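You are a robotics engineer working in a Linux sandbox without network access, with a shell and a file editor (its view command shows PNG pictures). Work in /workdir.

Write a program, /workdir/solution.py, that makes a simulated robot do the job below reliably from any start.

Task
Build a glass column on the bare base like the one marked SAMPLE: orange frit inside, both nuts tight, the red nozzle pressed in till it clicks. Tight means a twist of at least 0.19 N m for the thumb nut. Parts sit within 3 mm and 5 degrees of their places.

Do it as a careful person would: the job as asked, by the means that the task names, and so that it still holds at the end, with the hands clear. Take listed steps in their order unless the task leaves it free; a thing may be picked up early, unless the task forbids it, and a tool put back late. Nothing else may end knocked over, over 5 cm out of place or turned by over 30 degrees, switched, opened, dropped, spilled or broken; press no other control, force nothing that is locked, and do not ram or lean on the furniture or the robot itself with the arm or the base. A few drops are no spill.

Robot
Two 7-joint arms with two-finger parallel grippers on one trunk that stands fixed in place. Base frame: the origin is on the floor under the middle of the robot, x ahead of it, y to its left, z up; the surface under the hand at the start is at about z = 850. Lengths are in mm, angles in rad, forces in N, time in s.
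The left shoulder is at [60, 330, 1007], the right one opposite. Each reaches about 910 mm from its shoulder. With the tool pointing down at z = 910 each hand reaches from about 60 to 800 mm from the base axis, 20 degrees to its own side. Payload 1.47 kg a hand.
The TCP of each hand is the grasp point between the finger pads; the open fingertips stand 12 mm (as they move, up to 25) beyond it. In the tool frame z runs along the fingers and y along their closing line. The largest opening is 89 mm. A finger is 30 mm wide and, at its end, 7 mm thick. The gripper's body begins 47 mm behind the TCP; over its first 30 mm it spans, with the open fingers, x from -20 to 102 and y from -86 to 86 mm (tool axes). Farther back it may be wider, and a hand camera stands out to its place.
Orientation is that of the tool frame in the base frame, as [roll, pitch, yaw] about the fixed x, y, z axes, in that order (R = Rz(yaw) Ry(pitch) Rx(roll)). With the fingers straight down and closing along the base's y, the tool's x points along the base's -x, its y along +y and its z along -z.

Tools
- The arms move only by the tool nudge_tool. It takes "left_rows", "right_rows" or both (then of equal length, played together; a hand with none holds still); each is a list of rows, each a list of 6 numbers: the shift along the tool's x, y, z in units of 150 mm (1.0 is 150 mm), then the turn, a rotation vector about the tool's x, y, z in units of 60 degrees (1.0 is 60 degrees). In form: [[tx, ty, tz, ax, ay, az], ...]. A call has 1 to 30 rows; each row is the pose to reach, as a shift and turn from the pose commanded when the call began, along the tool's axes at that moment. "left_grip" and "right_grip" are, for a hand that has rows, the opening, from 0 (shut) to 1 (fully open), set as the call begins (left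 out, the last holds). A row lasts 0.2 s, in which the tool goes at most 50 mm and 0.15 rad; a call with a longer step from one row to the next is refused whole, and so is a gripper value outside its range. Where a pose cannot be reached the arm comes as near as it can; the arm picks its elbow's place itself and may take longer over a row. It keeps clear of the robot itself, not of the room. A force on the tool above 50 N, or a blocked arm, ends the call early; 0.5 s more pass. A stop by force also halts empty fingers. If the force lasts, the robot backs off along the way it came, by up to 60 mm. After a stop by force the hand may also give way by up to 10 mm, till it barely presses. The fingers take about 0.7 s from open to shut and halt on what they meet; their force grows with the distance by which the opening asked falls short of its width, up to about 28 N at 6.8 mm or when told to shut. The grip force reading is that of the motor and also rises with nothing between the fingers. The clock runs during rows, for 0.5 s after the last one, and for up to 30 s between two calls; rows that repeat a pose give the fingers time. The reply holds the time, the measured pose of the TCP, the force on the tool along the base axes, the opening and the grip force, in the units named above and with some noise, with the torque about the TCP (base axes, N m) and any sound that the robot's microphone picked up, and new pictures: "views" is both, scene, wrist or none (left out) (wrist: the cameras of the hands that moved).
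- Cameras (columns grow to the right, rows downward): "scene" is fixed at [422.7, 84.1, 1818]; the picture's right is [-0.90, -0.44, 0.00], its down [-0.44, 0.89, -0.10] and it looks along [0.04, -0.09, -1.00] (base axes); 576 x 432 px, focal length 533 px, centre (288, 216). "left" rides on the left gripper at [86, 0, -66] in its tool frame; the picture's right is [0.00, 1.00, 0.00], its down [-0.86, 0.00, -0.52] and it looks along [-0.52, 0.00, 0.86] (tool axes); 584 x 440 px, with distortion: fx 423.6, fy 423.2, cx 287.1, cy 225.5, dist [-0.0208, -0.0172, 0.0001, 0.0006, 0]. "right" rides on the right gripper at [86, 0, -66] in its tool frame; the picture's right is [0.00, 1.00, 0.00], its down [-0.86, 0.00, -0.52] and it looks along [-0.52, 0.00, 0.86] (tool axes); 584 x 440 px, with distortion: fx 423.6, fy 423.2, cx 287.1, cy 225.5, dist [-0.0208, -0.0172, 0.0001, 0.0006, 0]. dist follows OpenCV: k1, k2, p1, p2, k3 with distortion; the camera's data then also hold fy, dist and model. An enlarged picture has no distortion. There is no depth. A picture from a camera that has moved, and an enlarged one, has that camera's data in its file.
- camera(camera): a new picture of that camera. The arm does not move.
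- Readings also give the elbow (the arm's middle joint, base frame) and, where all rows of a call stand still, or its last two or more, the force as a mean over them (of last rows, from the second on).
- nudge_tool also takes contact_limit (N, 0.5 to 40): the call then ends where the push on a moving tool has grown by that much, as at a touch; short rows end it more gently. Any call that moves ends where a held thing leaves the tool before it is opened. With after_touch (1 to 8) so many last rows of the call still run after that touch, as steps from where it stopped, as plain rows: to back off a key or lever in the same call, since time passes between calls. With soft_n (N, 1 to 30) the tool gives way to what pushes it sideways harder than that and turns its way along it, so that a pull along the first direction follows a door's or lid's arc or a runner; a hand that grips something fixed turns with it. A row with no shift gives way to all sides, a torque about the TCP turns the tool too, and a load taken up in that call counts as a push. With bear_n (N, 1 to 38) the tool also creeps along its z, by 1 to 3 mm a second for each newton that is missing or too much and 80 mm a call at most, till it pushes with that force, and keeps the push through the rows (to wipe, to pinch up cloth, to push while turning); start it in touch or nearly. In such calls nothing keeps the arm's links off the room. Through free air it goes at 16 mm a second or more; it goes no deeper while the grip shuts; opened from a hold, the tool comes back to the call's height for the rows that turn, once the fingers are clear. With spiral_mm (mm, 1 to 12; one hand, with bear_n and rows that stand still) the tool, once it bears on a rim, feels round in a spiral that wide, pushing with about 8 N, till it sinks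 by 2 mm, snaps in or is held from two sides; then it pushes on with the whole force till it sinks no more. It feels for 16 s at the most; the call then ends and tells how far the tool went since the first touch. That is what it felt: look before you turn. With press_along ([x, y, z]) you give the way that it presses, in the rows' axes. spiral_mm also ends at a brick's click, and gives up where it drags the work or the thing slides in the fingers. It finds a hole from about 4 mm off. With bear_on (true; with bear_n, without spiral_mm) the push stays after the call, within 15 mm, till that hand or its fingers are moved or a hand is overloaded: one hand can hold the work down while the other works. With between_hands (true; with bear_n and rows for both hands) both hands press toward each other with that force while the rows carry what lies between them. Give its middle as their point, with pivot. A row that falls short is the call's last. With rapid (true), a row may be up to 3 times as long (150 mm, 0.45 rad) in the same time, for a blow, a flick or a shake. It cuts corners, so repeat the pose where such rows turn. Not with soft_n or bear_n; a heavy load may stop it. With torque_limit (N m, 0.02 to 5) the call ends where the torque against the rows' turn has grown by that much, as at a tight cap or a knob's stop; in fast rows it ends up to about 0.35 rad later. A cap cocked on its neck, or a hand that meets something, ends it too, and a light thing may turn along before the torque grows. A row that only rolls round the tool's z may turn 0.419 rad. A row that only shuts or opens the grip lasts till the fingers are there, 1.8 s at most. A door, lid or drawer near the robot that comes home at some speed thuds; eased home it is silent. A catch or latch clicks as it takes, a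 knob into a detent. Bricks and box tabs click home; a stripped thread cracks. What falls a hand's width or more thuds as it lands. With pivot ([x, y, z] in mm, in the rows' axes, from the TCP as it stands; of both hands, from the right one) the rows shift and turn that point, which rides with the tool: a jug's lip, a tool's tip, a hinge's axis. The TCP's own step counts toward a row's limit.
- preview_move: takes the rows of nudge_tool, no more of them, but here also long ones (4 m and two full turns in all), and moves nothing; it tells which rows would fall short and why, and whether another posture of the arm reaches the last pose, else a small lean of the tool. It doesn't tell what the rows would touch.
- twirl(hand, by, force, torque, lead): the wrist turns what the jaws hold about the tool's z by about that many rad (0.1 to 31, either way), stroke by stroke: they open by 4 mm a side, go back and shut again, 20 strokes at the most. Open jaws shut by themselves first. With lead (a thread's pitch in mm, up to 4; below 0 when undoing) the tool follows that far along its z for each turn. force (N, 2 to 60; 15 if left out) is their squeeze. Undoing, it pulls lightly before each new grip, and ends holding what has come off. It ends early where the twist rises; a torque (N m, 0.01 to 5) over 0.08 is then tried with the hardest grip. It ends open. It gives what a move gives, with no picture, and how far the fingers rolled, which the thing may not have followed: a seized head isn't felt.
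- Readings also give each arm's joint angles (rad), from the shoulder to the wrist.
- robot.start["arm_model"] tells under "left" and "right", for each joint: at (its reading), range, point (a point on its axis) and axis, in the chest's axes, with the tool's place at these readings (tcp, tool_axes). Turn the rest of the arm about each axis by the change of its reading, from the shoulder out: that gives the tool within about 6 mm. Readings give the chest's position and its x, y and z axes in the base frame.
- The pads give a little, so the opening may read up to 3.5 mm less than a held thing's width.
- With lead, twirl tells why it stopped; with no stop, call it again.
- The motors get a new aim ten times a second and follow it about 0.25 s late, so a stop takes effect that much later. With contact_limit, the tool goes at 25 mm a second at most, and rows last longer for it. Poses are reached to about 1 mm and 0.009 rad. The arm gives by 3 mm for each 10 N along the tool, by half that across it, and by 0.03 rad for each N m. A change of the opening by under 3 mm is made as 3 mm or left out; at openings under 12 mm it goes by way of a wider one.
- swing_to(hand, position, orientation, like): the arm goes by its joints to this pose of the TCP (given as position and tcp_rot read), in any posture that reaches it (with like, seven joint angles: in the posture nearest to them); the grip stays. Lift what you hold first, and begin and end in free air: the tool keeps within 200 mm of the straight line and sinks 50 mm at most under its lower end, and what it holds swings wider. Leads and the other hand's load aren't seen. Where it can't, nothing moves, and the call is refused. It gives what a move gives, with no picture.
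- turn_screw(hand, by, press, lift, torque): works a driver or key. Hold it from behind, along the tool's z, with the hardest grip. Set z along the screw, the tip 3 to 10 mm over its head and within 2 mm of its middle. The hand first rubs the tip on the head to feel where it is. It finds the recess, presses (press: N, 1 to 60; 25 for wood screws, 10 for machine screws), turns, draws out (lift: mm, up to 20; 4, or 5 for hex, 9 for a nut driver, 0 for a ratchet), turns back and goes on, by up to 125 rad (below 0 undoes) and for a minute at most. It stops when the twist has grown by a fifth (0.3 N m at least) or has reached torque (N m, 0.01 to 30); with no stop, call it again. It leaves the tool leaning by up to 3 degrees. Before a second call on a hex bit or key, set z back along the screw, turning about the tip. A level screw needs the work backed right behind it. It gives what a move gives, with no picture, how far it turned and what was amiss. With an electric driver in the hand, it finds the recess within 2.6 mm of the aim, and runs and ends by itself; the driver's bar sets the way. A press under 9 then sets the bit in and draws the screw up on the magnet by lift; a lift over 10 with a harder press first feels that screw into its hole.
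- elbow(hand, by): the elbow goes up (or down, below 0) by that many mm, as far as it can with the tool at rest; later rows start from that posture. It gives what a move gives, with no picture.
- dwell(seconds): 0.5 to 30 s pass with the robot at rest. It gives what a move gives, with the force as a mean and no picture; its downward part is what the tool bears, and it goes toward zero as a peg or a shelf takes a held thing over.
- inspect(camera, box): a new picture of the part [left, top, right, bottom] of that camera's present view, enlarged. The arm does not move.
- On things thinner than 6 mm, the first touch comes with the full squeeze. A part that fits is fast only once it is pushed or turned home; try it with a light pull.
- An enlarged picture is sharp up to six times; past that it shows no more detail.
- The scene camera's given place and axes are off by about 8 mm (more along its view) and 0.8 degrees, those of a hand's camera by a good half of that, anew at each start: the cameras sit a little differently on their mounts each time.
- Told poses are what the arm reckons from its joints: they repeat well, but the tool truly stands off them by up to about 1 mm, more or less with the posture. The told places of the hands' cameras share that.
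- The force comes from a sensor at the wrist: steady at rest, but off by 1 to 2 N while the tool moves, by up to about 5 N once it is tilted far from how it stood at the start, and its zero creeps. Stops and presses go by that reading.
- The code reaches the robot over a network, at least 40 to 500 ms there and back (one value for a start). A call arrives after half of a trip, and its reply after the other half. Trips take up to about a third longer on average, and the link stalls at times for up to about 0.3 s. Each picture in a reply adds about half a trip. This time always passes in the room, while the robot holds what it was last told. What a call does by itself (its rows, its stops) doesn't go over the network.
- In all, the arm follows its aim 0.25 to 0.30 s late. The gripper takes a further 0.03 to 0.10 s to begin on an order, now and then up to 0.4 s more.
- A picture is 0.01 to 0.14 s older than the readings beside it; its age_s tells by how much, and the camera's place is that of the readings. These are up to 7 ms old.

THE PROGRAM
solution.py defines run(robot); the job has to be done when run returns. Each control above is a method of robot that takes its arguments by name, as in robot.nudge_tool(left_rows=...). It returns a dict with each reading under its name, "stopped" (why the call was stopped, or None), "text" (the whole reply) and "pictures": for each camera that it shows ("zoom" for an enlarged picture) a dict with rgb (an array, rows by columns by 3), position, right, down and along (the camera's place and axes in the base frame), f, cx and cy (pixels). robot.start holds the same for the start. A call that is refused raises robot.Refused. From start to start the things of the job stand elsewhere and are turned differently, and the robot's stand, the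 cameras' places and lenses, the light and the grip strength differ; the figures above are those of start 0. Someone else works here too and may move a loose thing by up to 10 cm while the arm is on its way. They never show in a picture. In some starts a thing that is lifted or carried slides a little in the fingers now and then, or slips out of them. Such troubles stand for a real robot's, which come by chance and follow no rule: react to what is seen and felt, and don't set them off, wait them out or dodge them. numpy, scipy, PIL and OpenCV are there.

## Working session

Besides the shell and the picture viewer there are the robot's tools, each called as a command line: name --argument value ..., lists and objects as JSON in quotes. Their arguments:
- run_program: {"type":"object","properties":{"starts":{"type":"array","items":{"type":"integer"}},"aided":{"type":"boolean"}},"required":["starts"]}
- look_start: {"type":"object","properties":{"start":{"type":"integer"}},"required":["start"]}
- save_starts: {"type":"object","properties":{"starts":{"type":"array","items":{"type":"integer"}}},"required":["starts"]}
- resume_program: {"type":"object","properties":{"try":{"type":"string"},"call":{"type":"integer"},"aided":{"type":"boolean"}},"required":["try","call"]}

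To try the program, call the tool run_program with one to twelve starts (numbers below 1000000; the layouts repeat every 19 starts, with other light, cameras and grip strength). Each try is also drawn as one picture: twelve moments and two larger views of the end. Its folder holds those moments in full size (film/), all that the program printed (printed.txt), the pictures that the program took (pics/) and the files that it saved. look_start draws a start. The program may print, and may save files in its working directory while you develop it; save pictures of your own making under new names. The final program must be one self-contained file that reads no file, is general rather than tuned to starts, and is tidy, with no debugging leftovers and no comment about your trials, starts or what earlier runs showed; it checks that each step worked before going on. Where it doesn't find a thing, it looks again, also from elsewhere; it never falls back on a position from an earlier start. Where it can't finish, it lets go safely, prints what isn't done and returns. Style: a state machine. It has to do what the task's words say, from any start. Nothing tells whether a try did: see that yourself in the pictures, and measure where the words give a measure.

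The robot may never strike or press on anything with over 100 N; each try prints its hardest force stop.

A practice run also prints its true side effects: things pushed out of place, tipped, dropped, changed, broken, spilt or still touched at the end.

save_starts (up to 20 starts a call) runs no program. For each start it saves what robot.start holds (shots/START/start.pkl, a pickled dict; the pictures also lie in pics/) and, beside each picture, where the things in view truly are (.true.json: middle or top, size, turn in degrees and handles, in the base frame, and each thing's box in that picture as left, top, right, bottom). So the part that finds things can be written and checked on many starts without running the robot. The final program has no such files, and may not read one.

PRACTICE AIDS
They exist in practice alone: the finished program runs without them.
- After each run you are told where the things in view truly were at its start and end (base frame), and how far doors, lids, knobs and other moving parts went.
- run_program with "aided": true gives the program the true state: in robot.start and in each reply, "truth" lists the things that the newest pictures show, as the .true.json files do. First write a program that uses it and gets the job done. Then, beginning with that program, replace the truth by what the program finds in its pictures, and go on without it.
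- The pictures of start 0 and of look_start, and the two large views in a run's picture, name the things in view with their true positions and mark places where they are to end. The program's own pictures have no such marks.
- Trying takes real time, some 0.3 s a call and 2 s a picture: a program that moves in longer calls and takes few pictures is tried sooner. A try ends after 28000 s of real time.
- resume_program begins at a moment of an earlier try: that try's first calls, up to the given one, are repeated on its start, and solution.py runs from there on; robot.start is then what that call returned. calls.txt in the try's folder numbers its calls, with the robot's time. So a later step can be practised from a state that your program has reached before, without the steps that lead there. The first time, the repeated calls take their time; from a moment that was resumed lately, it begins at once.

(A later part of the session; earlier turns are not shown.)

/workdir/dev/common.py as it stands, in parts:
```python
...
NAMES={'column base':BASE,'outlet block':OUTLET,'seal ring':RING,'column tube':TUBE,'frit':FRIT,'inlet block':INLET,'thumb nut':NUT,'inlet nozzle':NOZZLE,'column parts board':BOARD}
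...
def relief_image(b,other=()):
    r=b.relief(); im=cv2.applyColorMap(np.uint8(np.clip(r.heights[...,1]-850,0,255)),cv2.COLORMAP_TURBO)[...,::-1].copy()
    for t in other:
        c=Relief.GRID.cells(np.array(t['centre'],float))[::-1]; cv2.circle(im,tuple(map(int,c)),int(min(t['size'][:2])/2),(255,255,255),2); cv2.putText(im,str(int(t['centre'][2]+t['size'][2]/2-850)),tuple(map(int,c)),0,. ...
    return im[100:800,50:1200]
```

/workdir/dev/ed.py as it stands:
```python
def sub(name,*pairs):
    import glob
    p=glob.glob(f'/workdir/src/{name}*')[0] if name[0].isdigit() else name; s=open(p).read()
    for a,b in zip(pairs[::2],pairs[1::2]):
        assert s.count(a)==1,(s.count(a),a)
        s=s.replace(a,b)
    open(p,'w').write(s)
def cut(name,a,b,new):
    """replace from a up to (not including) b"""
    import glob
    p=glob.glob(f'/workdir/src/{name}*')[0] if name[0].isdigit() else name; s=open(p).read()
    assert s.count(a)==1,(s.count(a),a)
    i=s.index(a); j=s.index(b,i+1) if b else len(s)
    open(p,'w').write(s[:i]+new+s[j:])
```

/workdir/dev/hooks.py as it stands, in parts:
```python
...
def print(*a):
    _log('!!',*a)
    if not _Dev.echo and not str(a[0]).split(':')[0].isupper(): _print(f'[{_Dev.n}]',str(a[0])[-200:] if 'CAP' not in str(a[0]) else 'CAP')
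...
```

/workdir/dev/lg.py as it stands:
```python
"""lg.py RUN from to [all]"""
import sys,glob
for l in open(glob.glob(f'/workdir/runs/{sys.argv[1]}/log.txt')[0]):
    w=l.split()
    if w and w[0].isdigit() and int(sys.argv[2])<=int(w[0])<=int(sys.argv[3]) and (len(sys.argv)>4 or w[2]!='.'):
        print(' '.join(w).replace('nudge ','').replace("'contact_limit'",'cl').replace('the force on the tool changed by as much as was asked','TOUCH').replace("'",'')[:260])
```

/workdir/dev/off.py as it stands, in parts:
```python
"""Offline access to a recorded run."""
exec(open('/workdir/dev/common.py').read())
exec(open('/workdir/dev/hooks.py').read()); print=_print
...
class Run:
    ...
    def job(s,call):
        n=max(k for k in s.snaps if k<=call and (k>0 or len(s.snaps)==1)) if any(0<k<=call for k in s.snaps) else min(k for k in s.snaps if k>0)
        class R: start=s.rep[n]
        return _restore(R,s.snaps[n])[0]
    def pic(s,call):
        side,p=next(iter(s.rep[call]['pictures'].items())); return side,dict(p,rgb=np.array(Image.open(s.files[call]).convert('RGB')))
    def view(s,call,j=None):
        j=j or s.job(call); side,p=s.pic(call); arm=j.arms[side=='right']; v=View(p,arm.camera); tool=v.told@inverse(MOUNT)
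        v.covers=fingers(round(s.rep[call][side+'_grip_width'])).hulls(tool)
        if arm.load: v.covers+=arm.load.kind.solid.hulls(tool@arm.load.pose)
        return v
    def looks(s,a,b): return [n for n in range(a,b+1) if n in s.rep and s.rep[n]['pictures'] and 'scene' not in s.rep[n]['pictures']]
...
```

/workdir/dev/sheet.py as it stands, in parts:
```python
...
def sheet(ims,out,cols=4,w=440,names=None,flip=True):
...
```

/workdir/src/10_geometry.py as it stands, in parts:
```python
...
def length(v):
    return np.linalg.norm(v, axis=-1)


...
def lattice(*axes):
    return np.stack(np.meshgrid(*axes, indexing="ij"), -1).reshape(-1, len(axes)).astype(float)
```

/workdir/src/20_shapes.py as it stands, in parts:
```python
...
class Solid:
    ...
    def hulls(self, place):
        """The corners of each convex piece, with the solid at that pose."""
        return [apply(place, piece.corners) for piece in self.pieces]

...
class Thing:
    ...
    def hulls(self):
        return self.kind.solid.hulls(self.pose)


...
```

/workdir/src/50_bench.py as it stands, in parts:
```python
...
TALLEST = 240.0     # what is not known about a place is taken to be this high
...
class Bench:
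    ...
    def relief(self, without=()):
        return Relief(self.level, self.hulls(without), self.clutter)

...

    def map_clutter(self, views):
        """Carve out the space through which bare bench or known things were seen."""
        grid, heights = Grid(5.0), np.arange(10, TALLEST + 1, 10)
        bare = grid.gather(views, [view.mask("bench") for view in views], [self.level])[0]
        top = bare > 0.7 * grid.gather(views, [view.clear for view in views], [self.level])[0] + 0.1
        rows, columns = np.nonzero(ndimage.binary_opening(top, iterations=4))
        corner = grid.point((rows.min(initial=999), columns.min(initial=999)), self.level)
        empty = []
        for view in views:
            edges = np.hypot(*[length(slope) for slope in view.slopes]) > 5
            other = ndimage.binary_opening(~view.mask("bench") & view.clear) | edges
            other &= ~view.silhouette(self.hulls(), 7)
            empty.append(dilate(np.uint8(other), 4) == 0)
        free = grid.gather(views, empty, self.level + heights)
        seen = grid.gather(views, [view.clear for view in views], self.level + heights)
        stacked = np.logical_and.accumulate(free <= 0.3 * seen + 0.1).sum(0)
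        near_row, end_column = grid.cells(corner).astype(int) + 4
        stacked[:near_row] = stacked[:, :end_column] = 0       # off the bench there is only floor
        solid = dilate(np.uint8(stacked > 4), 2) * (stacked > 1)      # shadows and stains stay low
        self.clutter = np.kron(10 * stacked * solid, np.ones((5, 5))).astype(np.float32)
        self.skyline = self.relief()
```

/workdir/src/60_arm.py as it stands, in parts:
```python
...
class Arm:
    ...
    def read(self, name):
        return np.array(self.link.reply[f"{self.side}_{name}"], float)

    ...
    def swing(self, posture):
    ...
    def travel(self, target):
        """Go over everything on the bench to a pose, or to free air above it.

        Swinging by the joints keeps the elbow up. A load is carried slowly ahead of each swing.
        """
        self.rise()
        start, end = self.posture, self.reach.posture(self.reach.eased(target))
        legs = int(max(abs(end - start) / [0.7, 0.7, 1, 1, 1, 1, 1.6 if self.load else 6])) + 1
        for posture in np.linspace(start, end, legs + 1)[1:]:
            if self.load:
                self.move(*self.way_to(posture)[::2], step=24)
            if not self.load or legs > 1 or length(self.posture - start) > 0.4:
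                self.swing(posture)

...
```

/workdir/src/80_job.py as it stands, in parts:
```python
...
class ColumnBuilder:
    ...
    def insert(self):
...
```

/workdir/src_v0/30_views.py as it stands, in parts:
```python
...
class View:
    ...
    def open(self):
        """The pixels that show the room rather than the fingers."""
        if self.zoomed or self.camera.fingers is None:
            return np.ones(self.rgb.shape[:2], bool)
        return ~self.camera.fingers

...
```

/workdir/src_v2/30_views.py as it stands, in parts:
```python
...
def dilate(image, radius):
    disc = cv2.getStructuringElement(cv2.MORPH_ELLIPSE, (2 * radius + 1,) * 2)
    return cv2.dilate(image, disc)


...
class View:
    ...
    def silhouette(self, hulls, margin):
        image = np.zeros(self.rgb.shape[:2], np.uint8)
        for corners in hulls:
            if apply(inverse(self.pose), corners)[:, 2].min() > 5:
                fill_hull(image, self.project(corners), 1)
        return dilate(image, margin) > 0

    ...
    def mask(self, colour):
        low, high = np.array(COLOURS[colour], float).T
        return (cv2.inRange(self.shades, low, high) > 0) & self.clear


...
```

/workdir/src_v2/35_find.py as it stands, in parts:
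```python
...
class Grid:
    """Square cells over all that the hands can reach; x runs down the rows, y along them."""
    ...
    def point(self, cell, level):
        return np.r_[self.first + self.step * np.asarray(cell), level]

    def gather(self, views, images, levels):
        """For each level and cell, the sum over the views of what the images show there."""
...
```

```bash
cd /workdir && python3 - <<'EOF'
import sys; sys.path.insert(0,'/workdir/dev')
from ed import *
sub('60','''            if not self.load or legs > 1 or length(self.posture - start) > 0.4:
                self.swing(posture)''','''            self.swing(posture)''')
EOF
cat > /tmp/c1.py <<'EOF'
exec(open('/workdir/dev/off.py').read())
for name in sorted(glob.glob('runs/025_*')):
    r=Run(name[5:]); o={}
    for n in r.looks(0,42):
        for t in r.rep[n].get('truth') or []:
            if t['name'] not in NAMES and 'size' in t: o[t['name'],tuple(t['centre'])]=t
    print(name[9:],r.job(45).bench.near_edge,' | '.join(f"{t['name'][:9]} {t['centre'][0]:.0f},{t['centre'][1]:.0f} h{t['centre'][2]+t['size'][2]/2-850:.0f}" for t in o.values()))
r=Run('025_start1'); L=r.looks(0,42); sheet([r.pic(n)[1]['rgb'] for n in (L[0],L[4],L[5],L[12],L[13],L[15])],'v/a.png',3,520)
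EOF
python3 /tmp/c1.py; python3 dev/lg.py '025_start4' 291 442 a | grep -E "torque_limit" | cut -c1-200
```

```text
start1 410.0 tube cap 800,300 h120 | tube cap 800,342 h120 | sample tu 800,300 h116 | tube cap 800,384 h120 | sample tu 800,342 h116 | tube rack 800,300 h54 | sample tu 800,384 h116 | beaker 830,80 h72 | hand pipe 790,500 h226 | beaker 810,-20 h96 | kitchen t 830,-130 h34 | lab clean 820,-360 h224
start12 315.0 tube cap 700,300 h120 | tube cap 700,342 h120 | sample tu 700,300 h116 | sample tu 700,342 h116 | tube rack 700,300 h54 | beaker 730,80 h72 | tube cap 700,384 h120 | sample tu 700,384 h116 | beaker 710,-20 h96 | kitchen t 730,-130 h34 | lab clean 720,-360 h224
start13 405.0 tube cap 800,300 h120 | tube cap 800,342 h120 | sample tu 800,300 h116 | tube cap 800,384 h120 | sample tu 800,342 h116 | tube rack 800,300 h54 | hand pipe 790,500 h226 | beaker 810,-20 h96 | beaker 830,80 h72 | kitchen t 830,-130 h34 | lab clean 820,-360 h224
start14 405.0 tube cap 800,250 h120 | tube cap 800,292 h120 | tube cap 800,334 h120 | sample tu 800,250 h116 | sample tu 800,292 h116 | tube rack 800,250 h54 | hand pipe 790,450 h226 | sample tu 800,334 h116 | pipette s 790,450 h218 | beaker 810,-70 h96 | beaker 830,30 h72 | kitchen t 830,-180 h34 | lab clean 820,-410 h224
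start17 405.0 tube cap 800,300 h120 | tube cap 800,342 h120 | sample tu 800,300 h116 | tube cap 800,384 h120 | sample tu 800,342 h116 | tube rack 800,300 h54 | hand pipe 790,500 h226 | beaker 810,-20 h96 | beaker 830,80 h72 | kitchen t 830,-130 h34 | lab clean 820,-360 h224
start3 245.0 tube cap 650,300 h120 | tube cap 650,342 h120 | sample tu 650,300 h116 | sample tu 650,342 h116 | tube rack 650,300 h54 | beaker 680,80 h72 | tube cap 650,384 h120 | sample tu 650,384 h116 | beaker 660,-20 h96 | kitchen t 680,-130 h34 | lab clean 670,-360 h224
start4 385.0 beaker 760,30 h96 | tube cap 750,350 h120 | tube cap 750,392 h120 | beaker 780,130 h72 | sample tu 750,350 h116 | tube rack 750,350 h54 | tube cap 750,434 h120 | sample tu 750,392 h116 | hand pipe 740,550 h226 | kitchen t 780,-80 h34 | lab clean 770,-310 h224
start6 410.0 tube cap 800,300 h120 | tube cap 800,342 h120 | sample tu 800,300 h116 | tube cap 800,384 h120 | sample tu 800,342 h116 | tube rack 800,300 h54 | sample tu 800,384 h116 | pipette s 790,500 h218 | beaker 830,80 h72 | beaker 810,-20 h96 | kitchen t 830,-130 h34 | lab clean 820,-360 h224
start7 405.0 tube cap 800,300 h120 | tube cap 800,342 h120 | sample tu 800,300 h116 | tube cap 800,384 h120 | sample tu 800,342 h116 | tube rack 800,300 h54 | sample tu 800,384 h116 | hand pipe 790,500 h226 | beaker 810,-20 h96 | beaker 830,80 h72 | kitchen t 830,-130 h34 | pipette s 790,500 h218 | lab clean 820,-360 h224
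start9 300.0 tube cap 700,300 h120 | tube cap 700,342 h120 | sample tu 700,300 h116 | sample tu 700,342 h116 | tube rack 700,300 h54 | beaker 730,80 h72 | tube cap 700,384 h120 | sample tu 700,384 h116 | beaker 710,-20 h96 | kitchen t 730,-130 h34 | lab clean 720,-360 h224
297 814 . r 30 {bear_n: 8, torque_limit: 0.29} p [411.6, 23.4, 1019.9] F [1.8, -2.6, 7.2] Mz 0.03 w 24.4 27.6
310 837 . r 30 {bear_n: 8, torque_limit: 0.29} p [411.7, 91.7, 1020.6] F [-1.1, 0.3, 7.4] Mz 0.03 w 23.1 28.3
323 862 . r 30 {bear_n: 8, torque_limit: 0.31} p [410.8, 23.7, 1020.1] F [-2.5, -4.8, 9.4] Mz 0.01 w 24.9 27.7
333 882 . r 30 {bear_n: 8, torque_limit: 0.28} p [410.2, 92.0, 1020.6] F [-2.5, -0.4, 7.0] Mz 0.02 w 24.4 27.0
346 906 . r 30 {bear_n: 8, torque_limit: 0.32} p [410.2, 24.4, 1020.0] F [-2.8, -2.6, 8.0] Mz 0.02 w 23.1 28.2
360 932 . r 30 {bear_n: 8, torque_limit: 0.3} p [409.9, 92.4, 1020.1] F [-1.1, 1.2, 7.9] Mz 0.02 w 24.9 28.3
369 952 . r 30 {bear_n: 8, torque_limit: 0.28} p [410.6, 24.6, 1020.7] F [-1.0, -3.2, 7.4] Mz 0.03 w 24.4 28.0
379 972 . r 30 {bear_n: 8, torque_limit: 0.32} p [408.7, 92.7, 1019.9] F [-3.1, 0.5, 7.5] Mz 0.01 w 23.1 27.8
392 996 . r 30 {bear_n: 8, torque_limit: 0.33} p [410.7, 25.0, 1020.2] F [-1.1, -4.5, 7.8] Mz 0.01 w 24.9 28.2
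401 1014 . r 30 {bear_n: 8, torque_limit: 0.26} p [409.3, 92.1, 1020.0] F [-0.3, 1.0, 0.9] Mz -0.16 w 24.9 27.5 row 24 (right hand): the torque grew by the amount asked
410 1031 . r 30 {bear_n: 8, torque_limit: 0.33} p [410.8, 25.2, 1020.3] F [0.0, 0.2, 0.3] Mz 0.0 w 23.1 28.6 row 24 (right hand): the torque grew by the amount asked
427 1055 . r 30 {bear_n: 8, torque_limit: 0.28} p [410.0, 92.4, 1018.5] F [1.4, 1.3, -0.4] Mz -0.13 w 23.1 28.1 row 9 (right hand): the torque grew by the amount asked
435 1066 . r 30 {bear_n: 8, torque_limit: 0.12} p [410.2, 25.5, 1020.6] F [-0.5, -0.5, -0.5] Mz 0.12 w 23.5 27.6 row 2 (right hand): the torque grew by the amount asked
```

View /workdir/v/a.png

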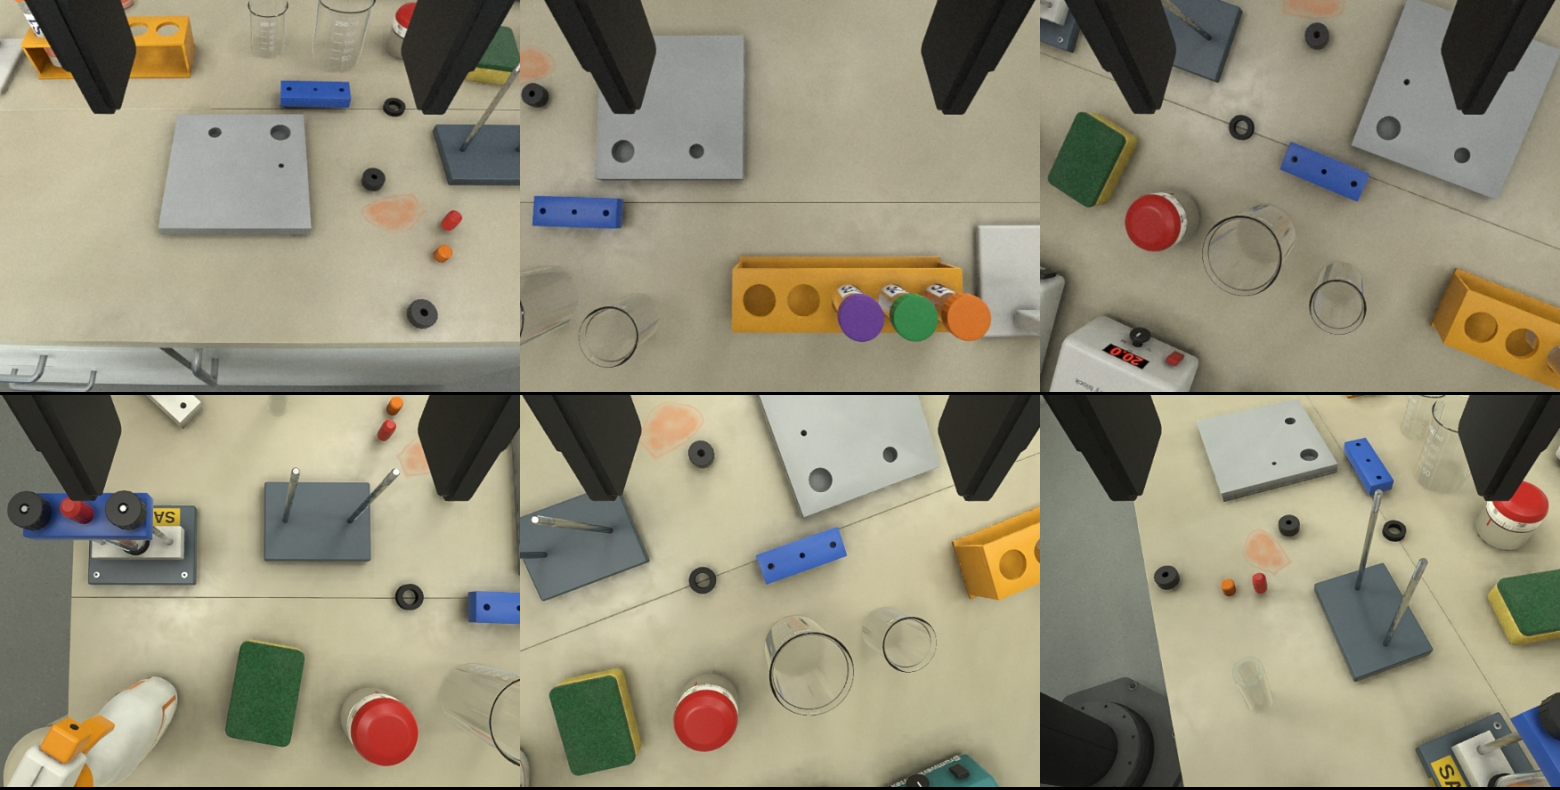

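```bash
cd /workdir && python3 - <<'EOF'
import sys; sys.path.insert(0,'/workdir/dev')
from ed import *
sub('50','''        stacked = np.logical_and.accumulate(free <= 0.3 * seen + 0.1).sum(0)
''','''        stacked = np.logical_and.accumulate(free <= 0.3 * seen + 0.1).sum(0)
        rims = (seen > 2.5) & (free < 0.15 * seen)      # of clear glass little else shows
        stacked = np.maximum(stacked, np.logical_or.accumulate(rims[::-1]).sum(0))
''','''np.arange(10, TALLEST + 1, 10)''','''np.arange(5, TALLEST + 1, 5)''',
'''dilate(np.uint8(stacked > 4), 2) * (stacked > 1) ''','''dilate(np.uint8(stacked > 8), 2) * (stacked > 3) ''','''10 * stacked * solid''','''5 * stacked * solid''')
EOF
cat > dev/rel1.py <<'EOF'
exec(open('/workdir/dev/off.py').read())
ims=[]
for name in sys.argv[1:]:
    r=Run(name); o={}; n0=min(k for k in r.snaps if k>0); j=r.job(n0); V=[r.view(n,j) for n in r.looks(0,n0)]
    for n in r.looks(0,n0):
        for t in r.rep[n].get('truth') or []:
            if t['name'] not in NAMES and 'size' in t: o[t['name'],tuple(t['centre'])]=t
    t0=time.time(); j.bench.map_clutter(V); print(len(V),time.time()-t0); ims.append(relief_image(j.bench,o.values()))
sheet(ims,'v/a.png',2,780,flip=False)
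EOF
python3 dev/rel1.py 025_start1 025_start12 025_start4 025_start6
```

```text
16 1.2411370277404785
16 1.063169002532959
16 1.0281596183776855
16 1.0502862930297852
```

View /workdir/v/a.png

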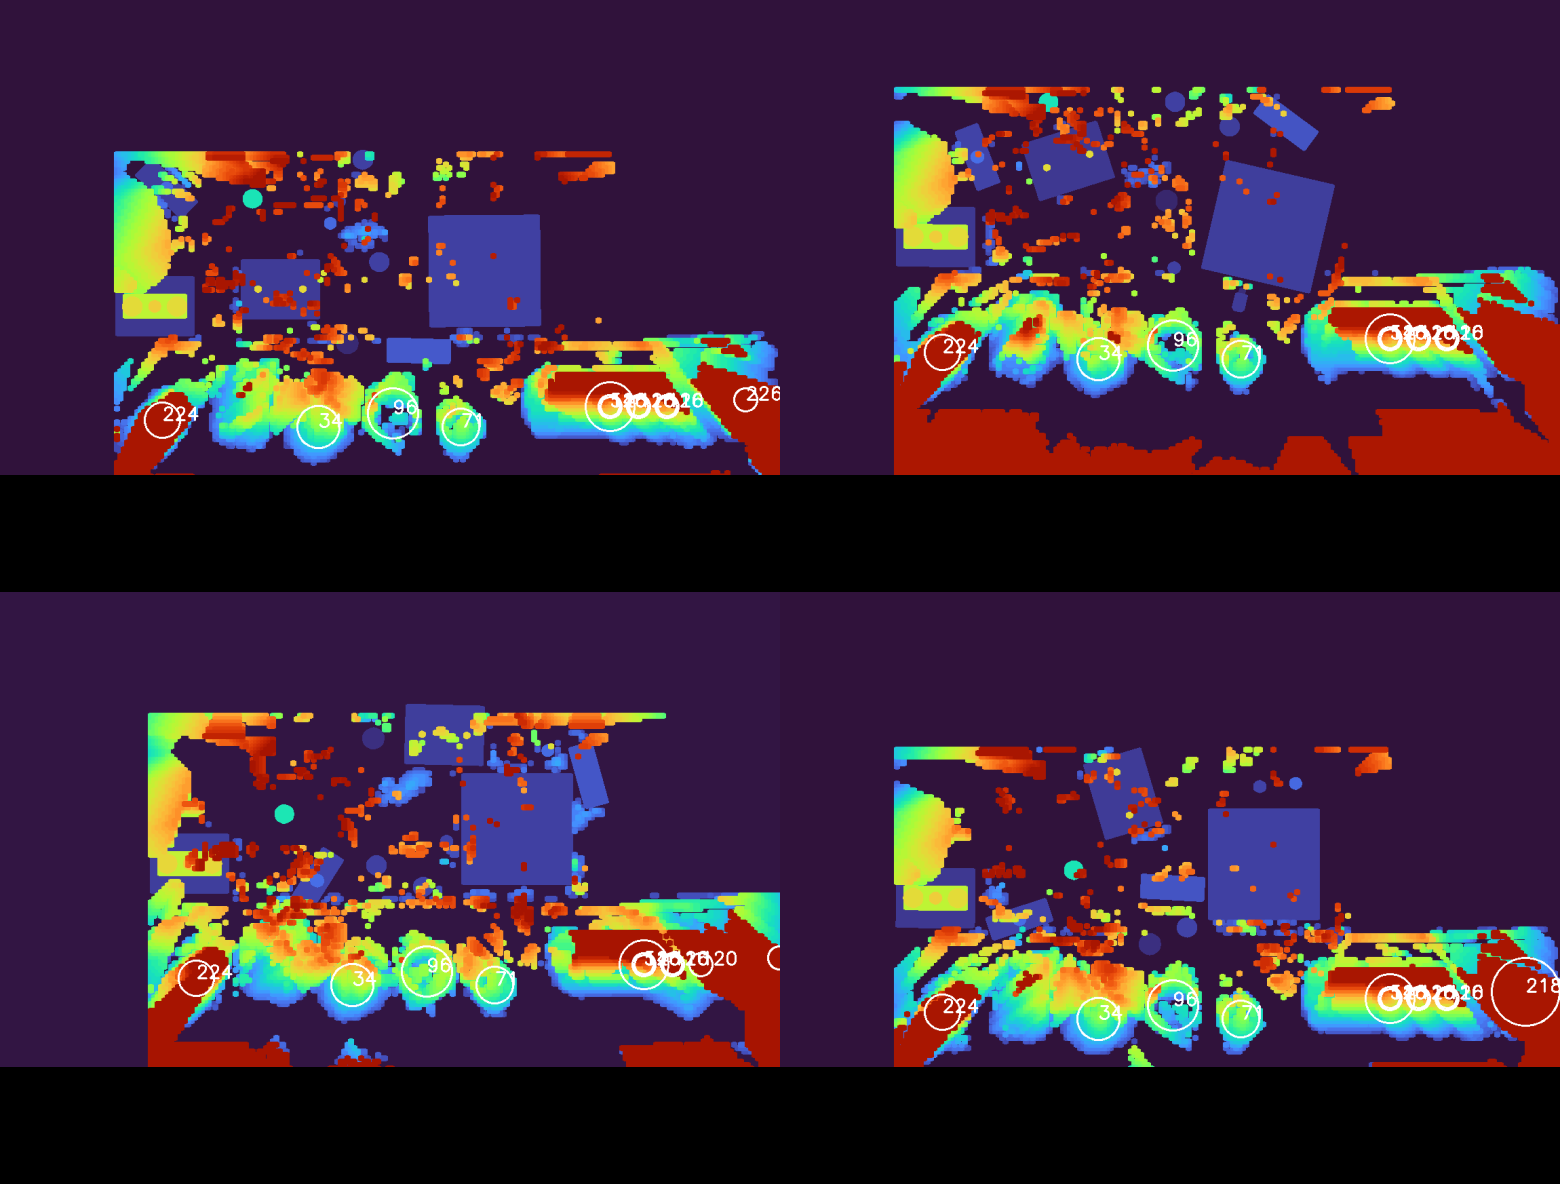

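```bash
cd /workdir && python3 - <<'EOF'
import sys; sys.path.insert(0,'/workdir/dev')
from ed import *
cut('50','    def map_clutter',None,'''    def map_clutter(self, views):
        """Carve out the space through which bare bench or known things were seen."""
        grid, levels = Grid(5.0), self.level + np.arange(10, TALLEST + 1, 10)
        bare = grid.gather(views, [view.mask("bench") for view in views], [self.level])[0]
        top = bare > 0.7 * grid.gather(views, [view.clear for view in views], [self.level])[0] + 0.1
        row, column = np.argwhere(ndimage.binary_opening(top, iterations=4)).min(0, initial=999) + 2
        tiles = (grid.point((row, column), self.level)
                 + 100 * (lattice(range(7), range(13), [0])[:, None] + lattice((0, 1), (0, 1), [0])))
        on_bench, empty = [view.silhouette(tiles, 1) for view in views], []
        for view, telling in zip(views, on_bench):
            edges = np.hypot(*[length(slope) for slope in view.slopes]) > 5
            other = ndimage.binary_opening(~view.mask("bench")) | edges
            other &= telling & view.clear & ~view.silhouette(self.hulls(), 7)
            gaps = ~ndimage.binary_fill_holes(dilate(np.uint8(other), 4))      # glass shows only its rim
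            empty.append(telling & gaps)
        free, seen = (grid.gather(views, images, levels) for images in (empty, on_bench))
        stacked = np.logical_and.accumulate(free <= 0.3 * seen + 0.1).sum(0)
        stacked[:row + 2] = stacked[:, :column + 2] = 0
        solid = dilate(np.uint8(stacked > 4), 2) * (stacked > 1)      # shadows and stains stay low
        self.clutter = np.kron(10 * stacked * solid, np.ones((5, 5))).astype(np.float32)
        self.skyline = self.relief()
        self.dbg=empty
''')
EOF
cat >> dev/rel1.py <<'EOF'
if hasattr(j.bench,'dbg'): sheet([np.where(j.bench.dbg[i][...,None],V[i].rgb,V[i].rgb//2+np.uint8([100,0,100])) for i in (0,4,5,7,8,13)],'v/b.png',3,440)
EOF
sed -i "s/sheet(ims,'v\/a.png',2,780,flip=False)/Image.fromarray(np.vstack([np.hstack([cv2.resize(x[150:],None,fx=.55,fy=.55) for x in ims[i:i+2]]) for i in range(0,len(ims),2)])).save('v\/a.png')/" dev/rel1.py
python3 dev/rel1.py 025_start6 025_start12 025_start4 025_start1
```

```text
16 1.0147037506103516
16 0.9105336666107178
16 0.8711428642272949
16 0.9220492839813232
```

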